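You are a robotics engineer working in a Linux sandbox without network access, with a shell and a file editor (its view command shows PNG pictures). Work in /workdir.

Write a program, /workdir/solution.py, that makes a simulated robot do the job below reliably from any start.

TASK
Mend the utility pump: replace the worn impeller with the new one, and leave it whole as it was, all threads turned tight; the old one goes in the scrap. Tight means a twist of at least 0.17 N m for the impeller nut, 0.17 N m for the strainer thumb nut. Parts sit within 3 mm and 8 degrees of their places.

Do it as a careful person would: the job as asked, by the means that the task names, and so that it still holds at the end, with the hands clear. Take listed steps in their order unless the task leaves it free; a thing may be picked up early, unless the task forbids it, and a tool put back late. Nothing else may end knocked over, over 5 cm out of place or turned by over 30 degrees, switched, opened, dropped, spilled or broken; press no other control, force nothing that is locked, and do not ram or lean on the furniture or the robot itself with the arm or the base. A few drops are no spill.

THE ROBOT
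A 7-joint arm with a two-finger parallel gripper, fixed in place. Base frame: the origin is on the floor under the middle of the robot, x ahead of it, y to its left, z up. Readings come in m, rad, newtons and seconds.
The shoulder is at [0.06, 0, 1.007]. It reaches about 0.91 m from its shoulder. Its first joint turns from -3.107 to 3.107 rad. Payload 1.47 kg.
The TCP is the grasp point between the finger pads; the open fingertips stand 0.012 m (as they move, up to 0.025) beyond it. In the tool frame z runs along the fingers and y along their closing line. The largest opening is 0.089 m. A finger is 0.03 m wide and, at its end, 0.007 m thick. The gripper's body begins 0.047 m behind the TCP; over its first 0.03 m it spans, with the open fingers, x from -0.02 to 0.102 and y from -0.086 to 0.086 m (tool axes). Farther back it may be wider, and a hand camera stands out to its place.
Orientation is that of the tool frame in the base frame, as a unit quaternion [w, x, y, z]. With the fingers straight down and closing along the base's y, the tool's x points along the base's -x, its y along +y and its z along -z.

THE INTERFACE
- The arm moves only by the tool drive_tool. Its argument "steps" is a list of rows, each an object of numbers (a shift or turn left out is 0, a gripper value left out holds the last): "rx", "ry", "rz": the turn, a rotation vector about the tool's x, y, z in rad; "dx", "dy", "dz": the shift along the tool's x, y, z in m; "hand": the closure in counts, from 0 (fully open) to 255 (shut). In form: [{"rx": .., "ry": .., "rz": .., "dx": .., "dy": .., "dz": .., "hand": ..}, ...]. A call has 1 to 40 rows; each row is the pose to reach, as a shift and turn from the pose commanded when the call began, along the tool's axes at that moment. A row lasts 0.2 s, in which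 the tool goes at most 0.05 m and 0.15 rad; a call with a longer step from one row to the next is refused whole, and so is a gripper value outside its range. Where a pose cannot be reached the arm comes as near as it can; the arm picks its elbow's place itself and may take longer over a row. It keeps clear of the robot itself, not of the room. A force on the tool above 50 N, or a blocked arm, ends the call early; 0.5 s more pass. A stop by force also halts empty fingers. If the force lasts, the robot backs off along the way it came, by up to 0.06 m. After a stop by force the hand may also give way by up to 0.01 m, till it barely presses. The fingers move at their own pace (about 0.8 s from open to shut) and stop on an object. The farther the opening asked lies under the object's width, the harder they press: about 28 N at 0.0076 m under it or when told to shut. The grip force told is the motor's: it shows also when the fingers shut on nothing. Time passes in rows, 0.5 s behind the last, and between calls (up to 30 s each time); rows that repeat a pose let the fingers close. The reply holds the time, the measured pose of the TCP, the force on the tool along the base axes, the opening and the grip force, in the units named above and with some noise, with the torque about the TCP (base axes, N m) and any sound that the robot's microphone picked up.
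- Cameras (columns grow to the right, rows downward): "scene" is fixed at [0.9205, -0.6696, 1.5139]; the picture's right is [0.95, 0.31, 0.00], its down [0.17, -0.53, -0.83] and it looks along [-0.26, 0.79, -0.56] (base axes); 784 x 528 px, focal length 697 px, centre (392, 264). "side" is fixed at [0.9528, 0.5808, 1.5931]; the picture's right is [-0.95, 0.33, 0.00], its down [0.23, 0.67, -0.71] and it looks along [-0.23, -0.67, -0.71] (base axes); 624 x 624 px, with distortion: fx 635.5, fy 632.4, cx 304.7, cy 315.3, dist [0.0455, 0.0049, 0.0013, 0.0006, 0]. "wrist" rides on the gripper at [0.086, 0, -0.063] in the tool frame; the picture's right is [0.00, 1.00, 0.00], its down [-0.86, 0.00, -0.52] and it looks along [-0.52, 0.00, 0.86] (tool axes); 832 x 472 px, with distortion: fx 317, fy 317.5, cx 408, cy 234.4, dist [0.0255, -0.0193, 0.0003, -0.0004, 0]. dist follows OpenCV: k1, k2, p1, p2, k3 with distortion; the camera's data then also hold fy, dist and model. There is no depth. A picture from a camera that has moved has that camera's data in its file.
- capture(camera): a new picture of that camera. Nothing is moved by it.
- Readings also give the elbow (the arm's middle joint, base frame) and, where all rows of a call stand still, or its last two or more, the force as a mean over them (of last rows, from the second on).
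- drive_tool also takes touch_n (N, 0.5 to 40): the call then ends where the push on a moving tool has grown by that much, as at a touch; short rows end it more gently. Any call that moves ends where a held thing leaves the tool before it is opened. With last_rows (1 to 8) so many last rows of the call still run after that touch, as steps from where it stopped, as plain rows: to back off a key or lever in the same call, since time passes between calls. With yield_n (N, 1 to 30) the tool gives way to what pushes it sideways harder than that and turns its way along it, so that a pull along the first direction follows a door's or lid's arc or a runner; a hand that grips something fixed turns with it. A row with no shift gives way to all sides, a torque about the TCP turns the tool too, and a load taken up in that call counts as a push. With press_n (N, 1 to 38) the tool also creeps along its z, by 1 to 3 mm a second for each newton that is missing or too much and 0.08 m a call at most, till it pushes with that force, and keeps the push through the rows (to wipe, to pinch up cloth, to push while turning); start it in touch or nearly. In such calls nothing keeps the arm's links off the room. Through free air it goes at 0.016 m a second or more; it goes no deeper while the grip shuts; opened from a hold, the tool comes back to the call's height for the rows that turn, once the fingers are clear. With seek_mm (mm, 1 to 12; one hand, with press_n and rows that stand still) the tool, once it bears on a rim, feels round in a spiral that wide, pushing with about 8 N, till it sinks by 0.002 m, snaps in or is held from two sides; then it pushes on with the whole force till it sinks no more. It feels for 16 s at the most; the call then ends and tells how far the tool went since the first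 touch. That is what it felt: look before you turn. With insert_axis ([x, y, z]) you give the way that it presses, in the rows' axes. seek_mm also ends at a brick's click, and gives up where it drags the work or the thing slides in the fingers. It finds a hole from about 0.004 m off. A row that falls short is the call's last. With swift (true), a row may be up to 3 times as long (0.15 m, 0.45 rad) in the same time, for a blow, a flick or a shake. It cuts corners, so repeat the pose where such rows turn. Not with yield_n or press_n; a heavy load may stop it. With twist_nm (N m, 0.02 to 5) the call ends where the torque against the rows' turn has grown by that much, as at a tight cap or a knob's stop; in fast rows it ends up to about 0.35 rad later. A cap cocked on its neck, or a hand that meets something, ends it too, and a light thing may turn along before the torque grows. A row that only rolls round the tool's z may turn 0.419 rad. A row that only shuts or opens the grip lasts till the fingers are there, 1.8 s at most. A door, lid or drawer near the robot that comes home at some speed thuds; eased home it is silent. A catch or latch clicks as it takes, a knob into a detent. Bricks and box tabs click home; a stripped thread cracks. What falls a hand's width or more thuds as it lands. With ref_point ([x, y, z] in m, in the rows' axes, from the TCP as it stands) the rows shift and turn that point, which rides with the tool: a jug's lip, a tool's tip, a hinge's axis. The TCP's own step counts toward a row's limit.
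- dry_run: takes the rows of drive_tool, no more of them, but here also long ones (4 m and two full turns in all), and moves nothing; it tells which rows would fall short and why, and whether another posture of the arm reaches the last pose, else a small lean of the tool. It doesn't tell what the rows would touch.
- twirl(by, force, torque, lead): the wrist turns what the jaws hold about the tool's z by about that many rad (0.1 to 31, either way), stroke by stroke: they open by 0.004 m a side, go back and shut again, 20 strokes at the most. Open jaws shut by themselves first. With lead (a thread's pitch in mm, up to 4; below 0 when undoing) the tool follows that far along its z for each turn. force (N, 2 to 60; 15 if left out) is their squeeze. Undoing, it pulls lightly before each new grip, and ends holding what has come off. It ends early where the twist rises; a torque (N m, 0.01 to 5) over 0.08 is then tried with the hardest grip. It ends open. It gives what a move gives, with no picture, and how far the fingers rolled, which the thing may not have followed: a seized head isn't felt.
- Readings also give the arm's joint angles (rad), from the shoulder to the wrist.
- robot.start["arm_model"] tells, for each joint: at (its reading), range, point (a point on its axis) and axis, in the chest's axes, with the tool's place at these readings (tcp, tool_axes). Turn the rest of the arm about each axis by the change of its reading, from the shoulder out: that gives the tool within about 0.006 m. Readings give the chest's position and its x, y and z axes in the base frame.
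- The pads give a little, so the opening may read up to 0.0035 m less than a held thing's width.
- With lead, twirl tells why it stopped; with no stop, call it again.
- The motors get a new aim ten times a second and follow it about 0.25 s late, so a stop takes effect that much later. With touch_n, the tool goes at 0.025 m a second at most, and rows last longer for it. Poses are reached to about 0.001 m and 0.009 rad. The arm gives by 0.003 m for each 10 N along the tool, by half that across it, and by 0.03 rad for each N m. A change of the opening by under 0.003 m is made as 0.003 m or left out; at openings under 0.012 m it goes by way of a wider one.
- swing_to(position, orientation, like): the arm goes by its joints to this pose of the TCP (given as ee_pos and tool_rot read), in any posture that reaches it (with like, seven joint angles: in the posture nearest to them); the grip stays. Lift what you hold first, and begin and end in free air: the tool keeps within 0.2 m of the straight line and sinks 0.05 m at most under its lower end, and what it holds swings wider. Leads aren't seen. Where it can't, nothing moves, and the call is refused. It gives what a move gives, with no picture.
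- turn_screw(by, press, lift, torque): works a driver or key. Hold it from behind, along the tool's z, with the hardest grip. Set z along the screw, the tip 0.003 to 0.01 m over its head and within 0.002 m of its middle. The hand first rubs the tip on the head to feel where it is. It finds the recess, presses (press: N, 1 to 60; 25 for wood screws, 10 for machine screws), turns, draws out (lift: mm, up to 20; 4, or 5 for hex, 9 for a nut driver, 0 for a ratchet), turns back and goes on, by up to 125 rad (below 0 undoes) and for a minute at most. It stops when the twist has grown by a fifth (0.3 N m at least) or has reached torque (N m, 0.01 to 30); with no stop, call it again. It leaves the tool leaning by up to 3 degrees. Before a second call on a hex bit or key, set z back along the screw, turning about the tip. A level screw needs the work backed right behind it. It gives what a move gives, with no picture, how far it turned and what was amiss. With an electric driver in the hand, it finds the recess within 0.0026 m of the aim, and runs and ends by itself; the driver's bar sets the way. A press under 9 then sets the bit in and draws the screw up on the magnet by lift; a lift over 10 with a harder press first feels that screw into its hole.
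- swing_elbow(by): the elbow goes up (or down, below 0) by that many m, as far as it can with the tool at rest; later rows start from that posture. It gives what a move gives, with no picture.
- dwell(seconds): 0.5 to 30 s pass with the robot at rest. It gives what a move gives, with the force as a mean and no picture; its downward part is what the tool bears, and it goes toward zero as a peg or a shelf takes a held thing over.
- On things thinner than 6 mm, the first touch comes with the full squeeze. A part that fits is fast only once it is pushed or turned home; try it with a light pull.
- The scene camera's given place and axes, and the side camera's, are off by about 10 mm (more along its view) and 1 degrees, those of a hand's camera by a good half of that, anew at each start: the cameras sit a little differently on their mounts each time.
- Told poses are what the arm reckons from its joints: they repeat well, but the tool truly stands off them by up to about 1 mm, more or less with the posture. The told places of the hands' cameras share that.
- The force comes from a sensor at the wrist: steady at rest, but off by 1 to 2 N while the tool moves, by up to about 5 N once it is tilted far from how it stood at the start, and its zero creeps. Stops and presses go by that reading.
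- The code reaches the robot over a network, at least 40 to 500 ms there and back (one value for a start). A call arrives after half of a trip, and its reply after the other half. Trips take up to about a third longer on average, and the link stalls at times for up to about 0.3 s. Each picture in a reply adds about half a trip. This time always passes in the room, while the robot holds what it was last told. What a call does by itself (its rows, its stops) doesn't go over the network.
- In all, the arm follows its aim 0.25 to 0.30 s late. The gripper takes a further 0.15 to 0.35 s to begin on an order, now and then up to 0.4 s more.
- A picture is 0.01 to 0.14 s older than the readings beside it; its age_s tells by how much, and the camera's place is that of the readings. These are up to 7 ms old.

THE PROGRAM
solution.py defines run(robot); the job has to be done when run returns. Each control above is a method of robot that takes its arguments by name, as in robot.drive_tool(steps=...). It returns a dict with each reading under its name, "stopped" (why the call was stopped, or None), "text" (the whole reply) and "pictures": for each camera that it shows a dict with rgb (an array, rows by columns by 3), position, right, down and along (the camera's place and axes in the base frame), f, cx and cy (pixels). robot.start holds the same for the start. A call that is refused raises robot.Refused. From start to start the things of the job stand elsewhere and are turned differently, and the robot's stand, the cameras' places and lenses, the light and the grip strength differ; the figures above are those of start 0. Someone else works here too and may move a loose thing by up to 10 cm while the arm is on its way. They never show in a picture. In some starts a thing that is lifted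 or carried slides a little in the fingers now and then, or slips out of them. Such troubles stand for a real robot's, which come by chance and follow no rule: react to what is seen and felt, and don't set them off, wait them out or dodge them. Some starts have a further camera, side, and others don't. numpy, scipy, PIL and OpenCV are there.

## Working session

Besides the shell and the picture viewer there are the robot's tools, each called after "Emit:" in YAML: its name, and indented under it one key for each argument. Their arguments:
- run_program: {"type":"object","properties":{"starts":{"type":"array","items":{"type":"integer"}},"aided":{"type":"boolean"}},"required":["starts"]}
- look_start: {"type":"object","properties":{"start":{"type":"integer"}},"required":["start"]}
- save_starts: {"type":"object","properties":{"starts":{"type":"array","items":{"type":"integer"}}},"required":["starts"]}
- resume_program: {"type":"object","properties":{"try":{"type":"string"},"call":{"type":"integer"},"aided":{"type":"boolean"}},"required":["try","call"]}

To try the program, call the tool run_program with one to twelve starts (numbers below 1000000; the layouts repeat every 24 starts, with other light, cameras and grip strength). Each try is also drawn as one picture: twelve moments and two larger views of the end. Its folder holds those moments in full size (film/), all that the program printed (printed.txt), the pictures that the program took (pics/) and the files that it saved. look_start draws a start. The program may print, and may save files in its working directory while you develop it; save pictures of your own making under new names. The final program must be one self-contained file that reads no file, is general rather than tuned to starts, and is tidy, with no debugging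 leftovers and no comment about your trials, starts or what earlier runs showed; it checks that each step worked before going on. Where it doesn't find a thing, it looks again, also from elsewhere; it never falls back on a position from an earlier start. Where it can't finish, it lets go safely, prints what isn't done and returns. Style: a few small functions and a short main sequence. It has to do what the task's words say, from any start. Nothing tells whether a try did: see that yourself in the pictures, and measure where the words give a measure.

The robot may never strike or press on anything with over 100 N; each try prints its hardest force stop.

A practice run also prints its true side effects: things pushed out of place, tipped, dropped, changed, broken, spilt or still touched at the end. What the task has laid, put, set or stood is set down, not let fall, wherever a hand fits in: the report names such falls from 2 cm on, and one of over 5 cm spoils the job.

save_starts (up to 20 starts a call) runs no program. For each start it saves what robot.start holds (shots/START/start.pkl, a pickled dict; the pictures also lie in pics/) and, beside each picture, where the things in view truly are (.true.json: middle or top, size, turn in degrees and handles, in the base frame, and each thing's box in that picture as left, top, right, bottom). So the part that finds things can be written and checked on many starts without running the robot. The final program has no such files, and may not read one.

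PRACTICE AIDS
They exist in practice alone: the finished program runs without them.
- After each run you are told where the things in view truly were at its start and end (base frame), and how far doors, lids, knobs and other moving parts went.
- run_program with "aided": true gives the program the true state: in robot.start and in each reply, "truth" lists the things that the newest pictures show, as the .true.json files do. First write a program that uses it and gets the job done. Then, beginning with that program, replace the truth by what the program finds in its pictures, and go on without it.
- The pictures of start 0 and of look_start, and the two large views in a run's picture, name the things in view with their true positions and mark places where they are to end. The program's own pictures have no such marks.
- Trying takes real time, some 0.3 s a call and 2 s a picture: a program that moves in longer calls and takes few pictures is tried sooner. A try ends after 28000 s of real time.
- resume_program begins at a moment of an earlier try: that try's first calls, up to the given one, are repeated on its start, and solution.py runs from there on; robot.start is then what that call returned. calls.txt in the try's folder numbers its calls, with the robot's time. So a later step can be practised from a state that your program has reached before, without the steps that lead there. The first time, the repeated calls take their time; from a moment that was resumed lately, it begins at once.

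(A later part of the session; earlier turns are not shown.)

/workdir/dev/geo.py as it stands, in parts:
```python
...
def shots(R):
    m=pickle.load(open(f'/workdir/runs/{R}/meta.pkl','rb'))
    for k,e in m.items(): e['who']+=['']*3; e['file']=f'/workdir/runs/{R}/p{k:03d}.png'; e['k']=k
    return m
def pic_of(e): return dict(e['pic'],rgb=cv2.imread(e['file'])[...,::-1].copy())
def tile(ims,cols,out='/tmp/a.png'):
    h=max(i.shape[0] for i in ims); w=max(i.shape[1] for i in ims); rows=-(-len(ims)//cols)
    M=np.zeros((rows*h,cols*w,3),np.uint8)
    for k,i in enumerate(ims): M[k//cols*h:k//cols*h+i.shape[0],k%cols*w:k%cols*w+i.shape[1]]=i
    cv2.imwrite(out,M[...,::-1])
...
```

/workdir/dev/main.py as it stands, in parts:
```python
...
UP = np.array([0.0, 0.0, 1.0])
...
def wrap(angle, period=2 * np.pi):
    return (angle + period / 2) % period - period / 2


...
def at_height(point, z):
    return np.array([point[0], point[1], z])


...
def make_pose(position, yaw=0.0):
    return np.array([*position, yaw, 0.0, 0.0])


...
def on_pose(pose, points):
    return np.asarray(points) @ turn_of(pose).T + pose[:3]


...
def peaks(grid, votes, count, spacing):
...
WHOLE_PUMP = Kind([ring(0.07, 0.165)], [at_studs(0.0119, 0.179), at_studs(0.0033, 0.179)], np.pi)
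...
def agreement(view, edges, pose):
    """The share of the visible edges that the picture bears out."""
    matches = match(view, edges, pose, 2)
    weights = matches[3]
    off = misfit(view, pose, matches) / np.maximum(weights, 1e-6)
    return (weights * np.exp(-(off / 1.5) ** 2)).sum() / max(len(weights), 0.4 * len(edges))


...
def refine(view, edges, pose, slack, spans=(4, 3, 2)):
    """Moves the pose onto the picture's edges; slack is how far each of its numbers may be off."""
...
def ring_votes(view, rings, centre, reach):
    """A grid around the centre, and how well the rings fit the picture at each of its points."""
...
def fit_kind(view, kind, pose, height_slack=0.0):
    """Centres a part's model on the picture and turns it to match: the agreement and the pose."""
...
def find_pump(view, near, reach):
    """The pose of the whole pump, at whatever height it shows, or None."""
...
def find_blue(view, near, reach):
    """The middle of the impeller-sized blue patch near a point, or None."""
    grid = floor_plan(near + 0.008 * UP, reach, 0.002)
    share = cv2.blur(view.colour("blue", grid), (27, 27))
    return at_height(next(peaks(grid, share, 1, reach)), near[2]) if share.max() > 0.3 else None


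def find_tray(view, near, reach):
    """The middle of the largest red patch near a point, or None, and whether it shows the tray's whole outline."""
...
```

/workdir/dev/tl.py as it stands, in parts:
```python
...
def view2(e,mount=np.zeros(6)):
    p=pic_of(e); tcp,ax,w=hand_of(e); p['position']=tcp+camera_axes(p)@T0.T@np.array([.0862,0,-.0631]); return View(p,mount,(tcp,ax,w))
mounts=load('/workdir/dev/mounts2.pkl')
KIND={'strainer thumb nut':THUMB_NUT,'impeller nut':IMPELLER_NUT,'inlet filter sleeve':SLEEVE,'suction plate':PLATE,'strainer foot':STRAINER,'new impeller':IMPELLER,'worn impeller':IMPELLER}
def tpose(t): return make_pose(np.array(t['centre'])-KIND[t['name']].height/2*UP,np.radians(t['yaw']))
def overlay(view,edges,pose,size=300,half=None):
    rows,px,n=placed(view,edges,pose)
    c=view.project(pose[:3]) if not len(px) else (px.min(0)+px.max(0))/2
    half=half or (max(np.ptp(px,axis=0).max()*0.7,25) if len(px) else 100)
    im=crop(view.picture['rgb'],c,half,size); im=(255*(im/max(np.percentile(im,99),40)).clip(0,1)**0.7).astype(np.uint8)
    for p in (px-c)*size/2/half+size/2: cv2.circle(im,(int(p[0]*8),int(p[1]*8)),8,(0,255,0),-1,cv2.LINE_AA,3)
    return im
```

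View /tmp/a.png

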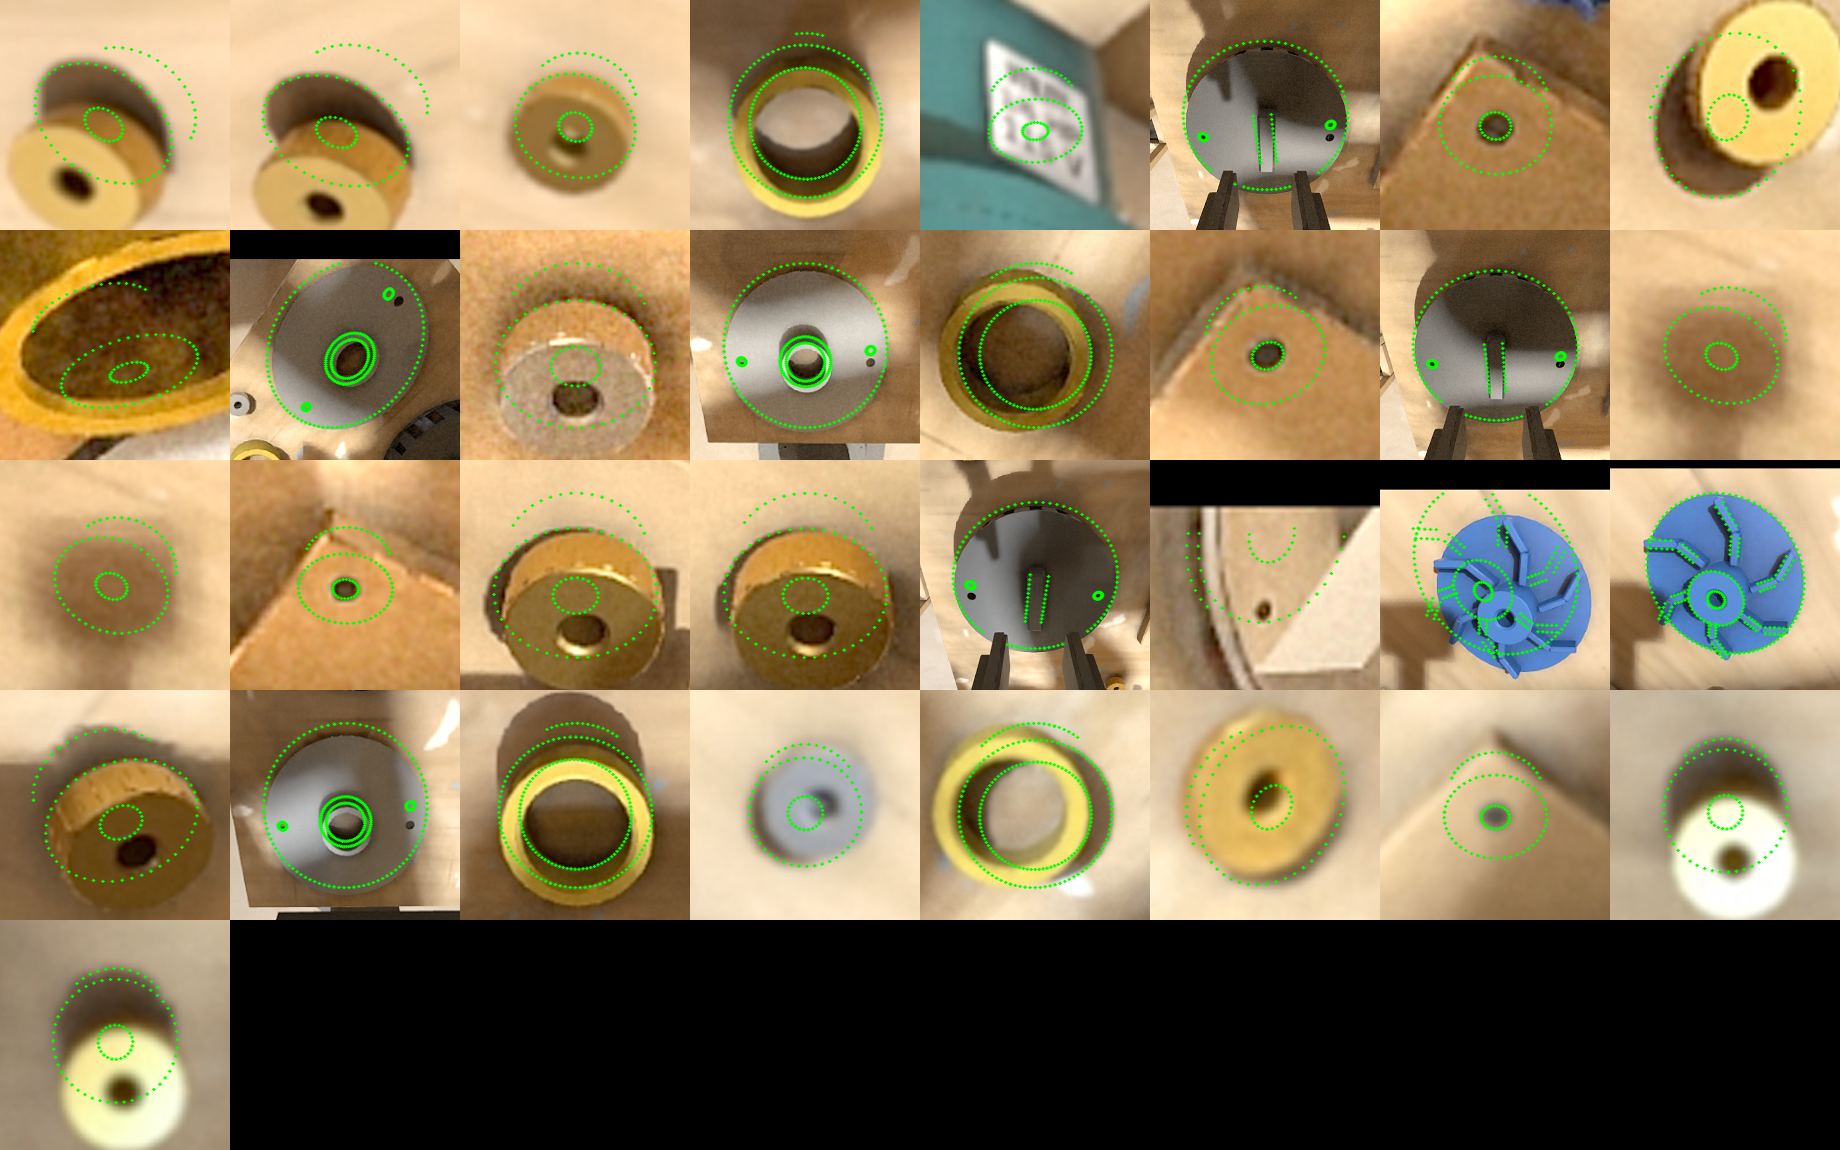

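```bash
cd /workdir/dev; cat > t_hand.py <<'E'
from tl import *
ims=[]
def held_pose(view,kind,yaw):
    nominal=make_pose(view.hand[0]-kind.hold*UP,yaw-np.pi/2)
    out=[]
    for rise in (0,0.005,0.01,-0.005):
        pose=refine(view,kind.edges,nominal+make_pose(rise*UP),[.002,.002,.001,.03*bool(kind.period),.01,.01],(8,5,3,2))
        out.append((agreement(view,kind.edges,pose),pose))
    return out
for R in mounts:
    for e in shots(R).values():
        if e['who'][1:3] not in (['rel','fit'],) or e['read']['ee_pos'][2]<0.95: continue
        k=KIND[e['part']]; v=view2(e,mounts[R]); tcp,ax,w=v.hand
        t=min([t for t in e['truth'] if t['name']==e['part']],key=lambda t:np.linalg.norm(np.array(t['centre'])-tcp)); p=tpose(t)
        fits=held_pose(v,k,np.arctan2(ax[1,0],ax[0,0])); a,q=fits[0]
        print(R[9:],'%-20s'%e['part'],'vis',(q[:3]-tcp+k.hold*UP)@ax*1e3,'truth',(p[:3]-tcp+k.hold*UP)@ax*1e3,'yaw %.1f'%np.degrees(wrap(q[3]-p[3],k.period or 7)),'lean',np.degrees(q[4:]),'agr',np.array([f[0] for f in fits]),'z',np.array([(f[1][2]-p[2])*1e3 for f in fits]))
        ims.append(overlay(v,k.edges,q,270))
tile(ims,7)
E
python3 t_hand.py; cat > t_pump.py <<'E'
from tl import *
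for R in mounts:
    m=shots(R); es=list(m.values())
    T=sum([e['truth'] for e in es[:12]],[]); g=lambda n:[t for t in T if t['name']==n][0]
    t=g('strainer foot'); p=make_pose(at_height(t['centre'],.74),np.radians(t['yaw']))
    for e in es[:11]:
        v=view2(e); t0=time.time(); reach=0.15 if e is es[0] else 0.03
        q=find_pump(v,p+[*np.random.uniform(-.6,.6,2)*reach,0,.4,0,0],reach)
        s='%s %d %s'%(R[9:],e['k'],'None' if q is None else ((q-p)[:4]*[1e3,1e3,1e3,57.3],'%.2f'%agreement(v,WHOLE_PUMP.edges,q)))+' %.1fs'%(time.time()-t0)
        if e['who'][1]=='survey' or e is es[0]:
            v=view2(e,mounts[R]); b=find_blue(v,on_pose(p,(.15,-.1,0)),.35); tr,whole=find_tray(v,on_pose(p,(.2,0,0)),.3)
            s+=' blue %s tray %s %s'%(None if b is None else (b-g('new impeller')['centre'])[:2]*1e3,None if tr is None else (tr-g('scrap')['top'])[:2]*1e3,whole)
        print(s)
    for e in es:
        if e['part']=='' and e['k']>100:
            v=view2(e,mounts[R]); tr,whole=find_tray(v,at_height(g('scrap')['top'],.74),.2); print('  tray',e['k'],e['read']['ee_pos'],None if tr is None else (tr-g('scrap')['top'])[:2]*1e3,whole)
E
python3 t_pump.py
```

```text
2 new impeller         vis [-1.49  0.11  1.09] truth [-1.   -1.    0.39] yaw 0.3 lean [ 0.21 -0.1 ] agr [0.54 0.3  0.11 0.27] z [-0.71  4.44 10.7  -6.23]
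2 impeller nut         vis [1.16 0.32 0.36] truth [ 0.89 -0.81  1.1 ] yaw -0.1 lean [-0.07 -0.83] agr [0.74 0.18 0.25 0.25] z [  0.75   4.84   9.6  -15.41]
2 suction plate        vis [ 0.3   0.11 -0.34] truth [-0.1 -0.3 -0.2] yaw -0.5 lean [-0.1   0.65] agr [0.63 0.21 0.15 0.23] z [ 0.14  5.54  9.57 -3.54]
2 inlet filter sleeve  vis [ 0.98 -0.18 -0.89] truth [ 0.98 -0.61 -6.1 ] yaw 0.1 lean [-0.1   1.22] agr [0.22 0.41 0.31 0.16] z [-5.22 -0.96  5.44 -9.86]
2 strainer foot        vis [ 0.5  -0.18  0.  ] truth [ 0.4 -0.4  0. ] yaw -0.6 lean [ 0.38 -0.39] agr [0.83 0.31 0.25 0.3 ] z [-0.    4.64 10.2  -3.25]
2 strainer thumb nut   vis [-0.79 -0.01  0.37] truth [ 0.1 -0.4 -0.5] yaw 0.3 lean [0.05 0.96] agr [0.91 0.12 0.25 0.31] z [-0.87  6.53  9.85 -4.56]
2 strainer thumb nut   vis [-0.76 -0.03  0.31] truth [-0.11 -0.8  -0.2 ] yaw -0.3 lean [ 0.4  -0.21] agr [0.71 0.19 0.32 0.29] z [-0.51  4.45  8.09 -4.21]
5 new impeller         vis [-1.48  0.04  1.43] truth [-0.78 -0.07  0.7 ] yaw -0.2 lean [0.06 0.24] agr [0.54 0.54 0.22 0.36] z [-0.73  0.07 11.62 -4.99]
5 impeller nut         vis [-0.61  0.13 -0.67] truth [-0.99  0.7  -0.09] yaw 0.2 lean [ 0.29 -1.83] agr [0.62 0.63 0.31 0.27] z [ 0.58  1.17  7.22 -3.52]
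5 suction plate        vis [ 0.01 -0.08 -0.57] truth [-0.84  0.85  0.09] yaw -0.4 lean [-0.12 -0.02] agr [0.63 0.34 0.21 0.29] z [ 0.67  3.84 11.8  -3.05]
5 inlet filter sleeve  vis [-0.14  0.07  0.52] truth [ 0.99 -0.28  0.7 ] yaw 0.0 lean [ 0.31 -0.06] agr [0.53 0.32 0.2  0.37] z [ 0.18  9.32 11.01 -4.94]
5 strainer foot        vis [ 0.85  0.44 -1.04] truth [ 0.71  0.7  -1.2 ] yaw -0.4 lean [-0.07 -0.72] agr [0.81 0.48 0.32 0.34] z [-0.16  2.15  7.97 -5.27]
5 strainer thumb nut   vis [ 1.05 -0.06 -0.33] truth [ 0.63 -0.5  -0.5 ] yaw 7.0 lean [ 0.93 -0.29] agr [0.75 0.25 0.31 0.22] z [ -0.17  -0.18   9.66 -25.42]
5 strainer thumb nut   vis [ 0.19 -0.39  0.  ] truth [-0.64  0.36  0.7 ] yaw -0.2 lean [ 1.61 -0.26] agr [0.67 0.22 0.31 0.37] z [ 0.7  18.54 10.4  -3.73]
16 new impeller         vis [0.32 0.08 0.47] truth [0.9  0.19 0.1 ] yaw -1.1 lean [ 0.24 -0.01] agr [0.58 0.36 0.17 0.51] z [-0.37  4.53  9.75  0.93]
16 impeller nut         vis [ 0.89 -0.04 -0.55] truth [ 0.5  0.2 -0.2] yaw 0.0 lean [0.99 0.01] agr [0.66 0.21 0.34 0.29] z [ 0.35  5.19 10.25 -4.19]
16 suction plate        vis [0.04 0.17 0.29] truth [0.  0.6 0. ] yaw -0.1 lean [-0.54 -0.17] agr [0.59 0.27 0.19 0.32] z [-0.29  4.01 12.12 -3.7 ]
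16 inlet filter sleeve  vis [-1.35  0.09 -0.12] truth [-0.5  0.6 -0.9] yaw 0.0 lean [-0.02  0.22] agr [0.58 0.3  0.16 0.3 ] z [-0.79  8.09 10.6  -6.68]
16 strainer foot        vis [-0.08 -0.06  0.07] truth [0.3 1.2 0.9] yaw 0.2 lean [-0.16  0.12] agr [0.82 0.34 0.18 0.36] z [ 0.83  5.69 11.8  -2.09]
16 strainer thumb nut   vis [-0.39  0.05 -0.34] truth [-1.   0.2 -0.9] yaw 0.2 lean [ 1.18 -0.05] agr [0.71 0.44 0.4  0.32] z [-0.56 10.68  9.17 -4.11]
16 strainer thumb nut   vis [ 0.76  0.14 -0.65] truth [ 0.6  0.2 -0.1] yaw -0.3 lean [0.14 0.17] agr [0.7  0.24 0.29 0.2 ] z [  0.55  -3.65   7.89 -16.33]
7 new impeller         vis [-0.51 -0.17  1.04] truth [ 0.2 -0.2 -0.1] yaw -0.7 lean [-0.32  0.24] agr [0.56 0.45 0.18 0.55] z [-1.14  0.39 10.29 -1.1 ]
7 impeller nut         vis [ 1.33 -0.27 -0.16] truth [-0.4  0.4  0.9] yaw 0.0 lean [ 0.17 -0.19] agr [0.81 0.24 0.34 0.8 ] z [ 1.06 -1.12 14.49  0.8 ]
7 suction plate        vis [ 0.08 -0.19 -0.21] truth [-0.6  0.4  0. ] yaw 0.0 lean [-0.07  1.15] agr [0.61 0.28 0.15 0.45] z [ 0.21  4.23 12.66 -2.27]
7 inlet filter sleeve  vis [-0.92 -0.39 -0.11] truth [-0.7 -0.  -0.6] yaw 0.1 lean [1.03 0.18] agr [0.5  0.28 0.17 0.34] z [-0.49  7.32  9.69 -7.25]
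7 strainer foot        vis [ 1.09 -0.18 -0.69] truth [ 0.7  0.4 -0.3] yaw 0.1 lean [0.03 0.24] agr [0.79 0.79 0.19 0.56] z [ 0.39  0.41 10.45 -0.58]
7 strainer thumb nut   vis [ 0.53 -0.48 -0.81] truth [ 0.1  0.  -1.1] yaw 0.1 lean [0.62 0.45] agr [0.79 0.14 0.25 0.27] z [-0.29  3.92  8.61 -5.93]
7 strainer thumb nut   vis [-0.51 -0.17  0.38] truth [0.7 0.3 0.2] yaw 0.7 lean [0.07 2.35] agr [0.88 0.3  0.33 0.38] z [ -0.18   1.94  17.69 -22.59]
2 2 (array([ 7.43,  1.42, 14.48, -1.  ]), '0.78') 1.5s blue [1. 1.] tray [1.41 9.65] False
2 4 (array([ 7.33,  2.06, 15.74, -0.68]), '0.72') 1.1s
2 6 (array([ 5.44, -5.7 , 15.16, -0.79]), '0.68') 1.3s
2 8 (array([-1.82, -8.01, 15.22, -0.84]), '0.65') 1.0s
2 11 (array([ 0.49,  6.58, 15.31, -0.8 ]), '0.72') 1.5s
2 13 (array([-6.42,  3.12, 14.93, -1.01]), '0.64') 1.0s
2 15 (array([ 6.85,  1.95, 15.6 , -0.74]), '0.73') 1.3s
2 17 (array([ 5.87,  3.69, 15.8 , -0.6 ]), '0.74') 1.1s
2 19 (array([ 5.38,  3.48, 15.13, -0.39]), '0.70') 1.0s
2 21 (array([ 7.88,  3.92, 15.93, -1.32]), '0.79') 0.5s blue [ 1. -1.] tray [-9.75  3.51] True
2 23 (array([ 5.21,  3.49, 15.37, -0.07]), '0.63') 0.5s blue [-1.  3.] tray None False
  tray 144 [0.4778, -0.2874, 0.9703] [-31.47  40.86] False
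  tray 151 [0.4774, -0.2866, 0.8449] [-0.97  0.59] True
5 2 (array([-3.46,  2.82, -2.77, 34.01]), '0.45') 1.5s blue [1.36 2.22] tray [0.01 3.29] True
5 4 (array([-4.25,  2.24, -4.13, -0.47]), '0.75') 1.0s
5 6 (array([-0.01,  4.19, -4.46, -0.57]), '0.79') 1.3s
5 8 (array([ 4.23,  1.32, -4.55, -0.3 ]), '0.72') 1.1s
5 11 (array([-4.07, -3.01, -4.55, -0.35]), '0.69') 1.3s
5 13 (array([ 0.1 , -5.24, -4.78, -0.58]), '0.71') 1.1s
5 15 (array([-3.9 ,  1.6 , -3.95, -0.37]), '0.68') 1.4s
5 17 (array([-3.91,  1.56, -3.36, -0.36]), '0.77') 1.0s
5 19 (array([-4.68,  0.74, -4.79, -0.22]), '0.78') 1.0s
5 21 None 0.4s blue [ 5.36 -5.78] tray [1.34 1.52] True
5 23 (array([-4.05,  0.4 , -5.06, -0.41]), '0.72') 0.5s blue [-6.64 -3.78] tray [-0.24  5.43] False
  tray 143 [0.6564, 0.0545, 0.9705] [-34.42  -6.37] False
  tray 150 [0.6555, 0.0521, 0.8444] [ 0.16 -1.2 ] True
16 2 (array([ 0.24, -6.22, -2.09,  0.23]), '0.82') 1.5s blue [-2.  3.] tray [-2.55  1.52] True
16 4 (array([ 1.83, -6.44, -1.71,  0.24]), '0.77') 1.0s
16 6 (array([-4.98, -4.42, -1.94,  0.36]), '0.78') 1.5s
16 8 (array([-6.51,  2.5 , -2.11,  0.4 ]), '0.72') 1.1s
16 11 (array([ 6.44, -1.91, -2.33,  0.39]), '0.71') 1.3s
16 13 (array([ 4.02,  5.07, -2.35,  0.17]), '0.73') 1.0s
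16 15 (array([ 1.58, -6.83, -2.12,  0.31]), '0.69') 1.3s
16 17 (array([ 2.15, -6.79, -2.02,  0.45]), '0.76') 1.0s
16 19 (array([ 2.93, -5.94, -2.45,  0.34]), '0.72') 1.0s
16 21 (array([ 1.91, -7.07, -0.94,  0.17]), '0.70') 0.5s blue [ 2. -3.] tray [0.13 0.83] True
16 23 (array([ 2.58, -5.37, -3.38,  0.38]), '0.70') 0.5s blue [0. 1.] tray [-4.48 -0.45] True
  tray 139 [0.3912, 0.4713, 0.9697] [ 3.97 -8.69] True
  tray 146 [0.3901, 0.4717, 0.845] [-0.   -0.65] True
7 2 (array([ -5.96,   1.45, -10.51,   0.32]), '0.66') 1.3s blue [-1. -0.] tray [-1.  2.] True
7 4 (array([-7.29,  1.36, -9.18, -0.21]), '0.67') 1.0s
7 6 (array([-3.  ,  7.55, -9.45, -0.64]), '0.66') 1.2s
7 8 (array([ 4.77,  5.82, -9.43,  1.72]), '0.60') 0.9s
7 11 (array([-4.19, -5.82, -9.47,  0.35]), '0.64') 1.3s
7 13 (array([ 3.76, -5.98, -9.86, -0.89]), '0.62') 1.0s
7 15 (array([-7.77,  1.34, -9.24,  0.03]), '0.68') 1.4s
7 17 (array([-7.35,  0.99, -9.1 ,  0.26]), '0.66') 0.9s
7 19 (array([-6.57, -0.59, -9.46,  0.32]), '0.66') 0.9s
7 21 (array([-7.4 ,  2.63, -9.73,  0.28]), '0.66') 0.5s blue [-1. -2.] tray [-20.  -0.] False
7 23 (array([-4.94, -0.32, -9.8 ,  0.38]), '0.60') 0.6s blue None tray [-15.   7.] False
  tray 140 [0.5408, -0.3403, 0.9703] [-11.   0.] True
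  tray 147 [0.5399, -0.3393, 0.8453] [0. 2.] True
```

```bash
cd /workdir/dev; cat > /tmp/t.py <<'E'
import sys; sys.path.insert(0,'/workdir/dev')
from tl import *
R='011_start5'; m=shots(R); t=[t for t in m[2]['truth'] if t['name']=='strainer foot'][0]; p=make_pose(at_height(t['centre'],.74),np.radians(t['yaw']))
ims=[]
for k in (2,21):
    v=view2(m[k])
    for s in range(3):
        near=p+[*np.random.uniform(-.6,.6,2)*.1,0,.4,0,0]; best=[]
        for rise in np.arange(-0.04, 0.041, 0.004):
            grid, votes = ring_votes(v, WHOLE_PUMP.rings * [1, 1, 0, 1, 1, 1, 1, 1, 1], near[:3] + (rise + .165) * UP, .15)
            best.append((votes.max(), *next(peaks(grid, votes, 1, .15))[:2], near[2] + rise))
        for sc,*pt in sorted(best)[-3:]:
            r=refine(v,WHOLE_PUMP.rings,make_pose(pt),[.003,.003,.01,0,0,0]); a,q=fit_kind(v,WHOLE_PUMP,make_pose(pt,near[3]),0.01); print(k,'%.2f'%sc,(pt-p[:3])*1e3,(r-p)[:3]*1e3,'%.2f'%a,(q-p)[:4]*[1e3,1e3,1e3,57.3])
    ims.append(overlay(v,WHOLE_PUMP.edges,q,472))
ims+= [cv2.resize(pic_of(shots(R)[k])['rgb'][:,180:652],(472,472)) for R,k in (('011_start5',143),('011_start7',140))]
tile(ims,4)
E
python3 /tmp/t.py
```

```text
2 0.58 [ -4.36   2.76 -20.  ] [-3.46  2.66 -4.29] 0.45 [-3.46  2.83 -2.75 34.  ]
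2 0.58 [-3.75  3.47 -8.  ] [-3.42  2.68 -4.03] 0.45 [-3.45  2.83 -2.66 33.97]
2 0.58 [ -5.06   2.69 -16.  ] [-3.46  2.66 -4.31] 0.45 [-3.47  2.83 -2.76 34.  ]
2 0.57 [-3.48  2.88 -8.  ] [-3.43  2.67 -4.05] 0.45 [-3.45  2.83 -2.67 34.03]
2 0.58 [-3.43  3.91  0.  ] [-3.36  2.68 -3.6 ] 0.45 [-3.39  2.9  -2.06 34.49]
2 0.58 [ -4.51   2.11 -20.  ] [-3.46  2.66 -4.29] 0.45 [-3.45  2.82 -2.69 34.02]
2 0.58 [-3.65  2.98 -8.  ] [-3.43  2.68 -4.03] 0.45 [-3.45  2.83 -2.66 34.04]
2 0.58 [ -6.06   2.58 -20.  ] [-3.47  2.67 -4.31] 0.45 [-3.45  2.82 -2.69 34.02]
2 0.58 [ -5.27   2.44 -24.  ] [-3.47  2.66 -4.34] 0.45 [-3.45  2.82 -2.69 34.03]
21 0.36 [  46.94 -144.28  -28.  ] [  44.86 -145.15  -34.17] 0.28 [  46.92 -144.06  -27.48   78.5 ]
21 0.37 [-11.41 -95.31 -40.  ] [-11.78 -94.29 -41.19] 0.23 [-12.15 -94.22 -41.53  69.8 ]
21 0.37 [ -0.17 -96.2  -16.  ] [ -2.07 -94.71 -18.94] 0.24 [ -0.6  -94.76 -16.67 -43.05]
21 0.34 [ -78.11 -135.89   24.  ] [ -77.63 -136.41   24.29] 0.22 [ -77.64 -135.97   24.79  -14.44]
21 0.34 [ -65.73 -134.44   40.  ] [ -65.07 -134.95   39.98] 0.19 [ -65.96 -134.62   39.53  -34.16]
21 0.35 [-10.75 -94.85 -40.  ] [-11.45 -94.39 -40.05] 0.25 [-10.17 -94.13 -39.31  87.75]
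21 0.35 [   0.25 -108.46  -20.  ] [   0.79 -108.87  -21.75] 0.28 [   2.82 -106.89  -18.55  -30.13]
21 0.35 [ -66.39 -134.65   36.  ] [ -66.53 -134.98   35.43] 0.24 [ -66.9  -134.45   34.17  -11.19]
21 0.38 [ -65.46 -135.01   40.  ] [ -65.03 -135.02   40.18] 0.24 [ -65.91 -135.65   40.51   -8.23]
```

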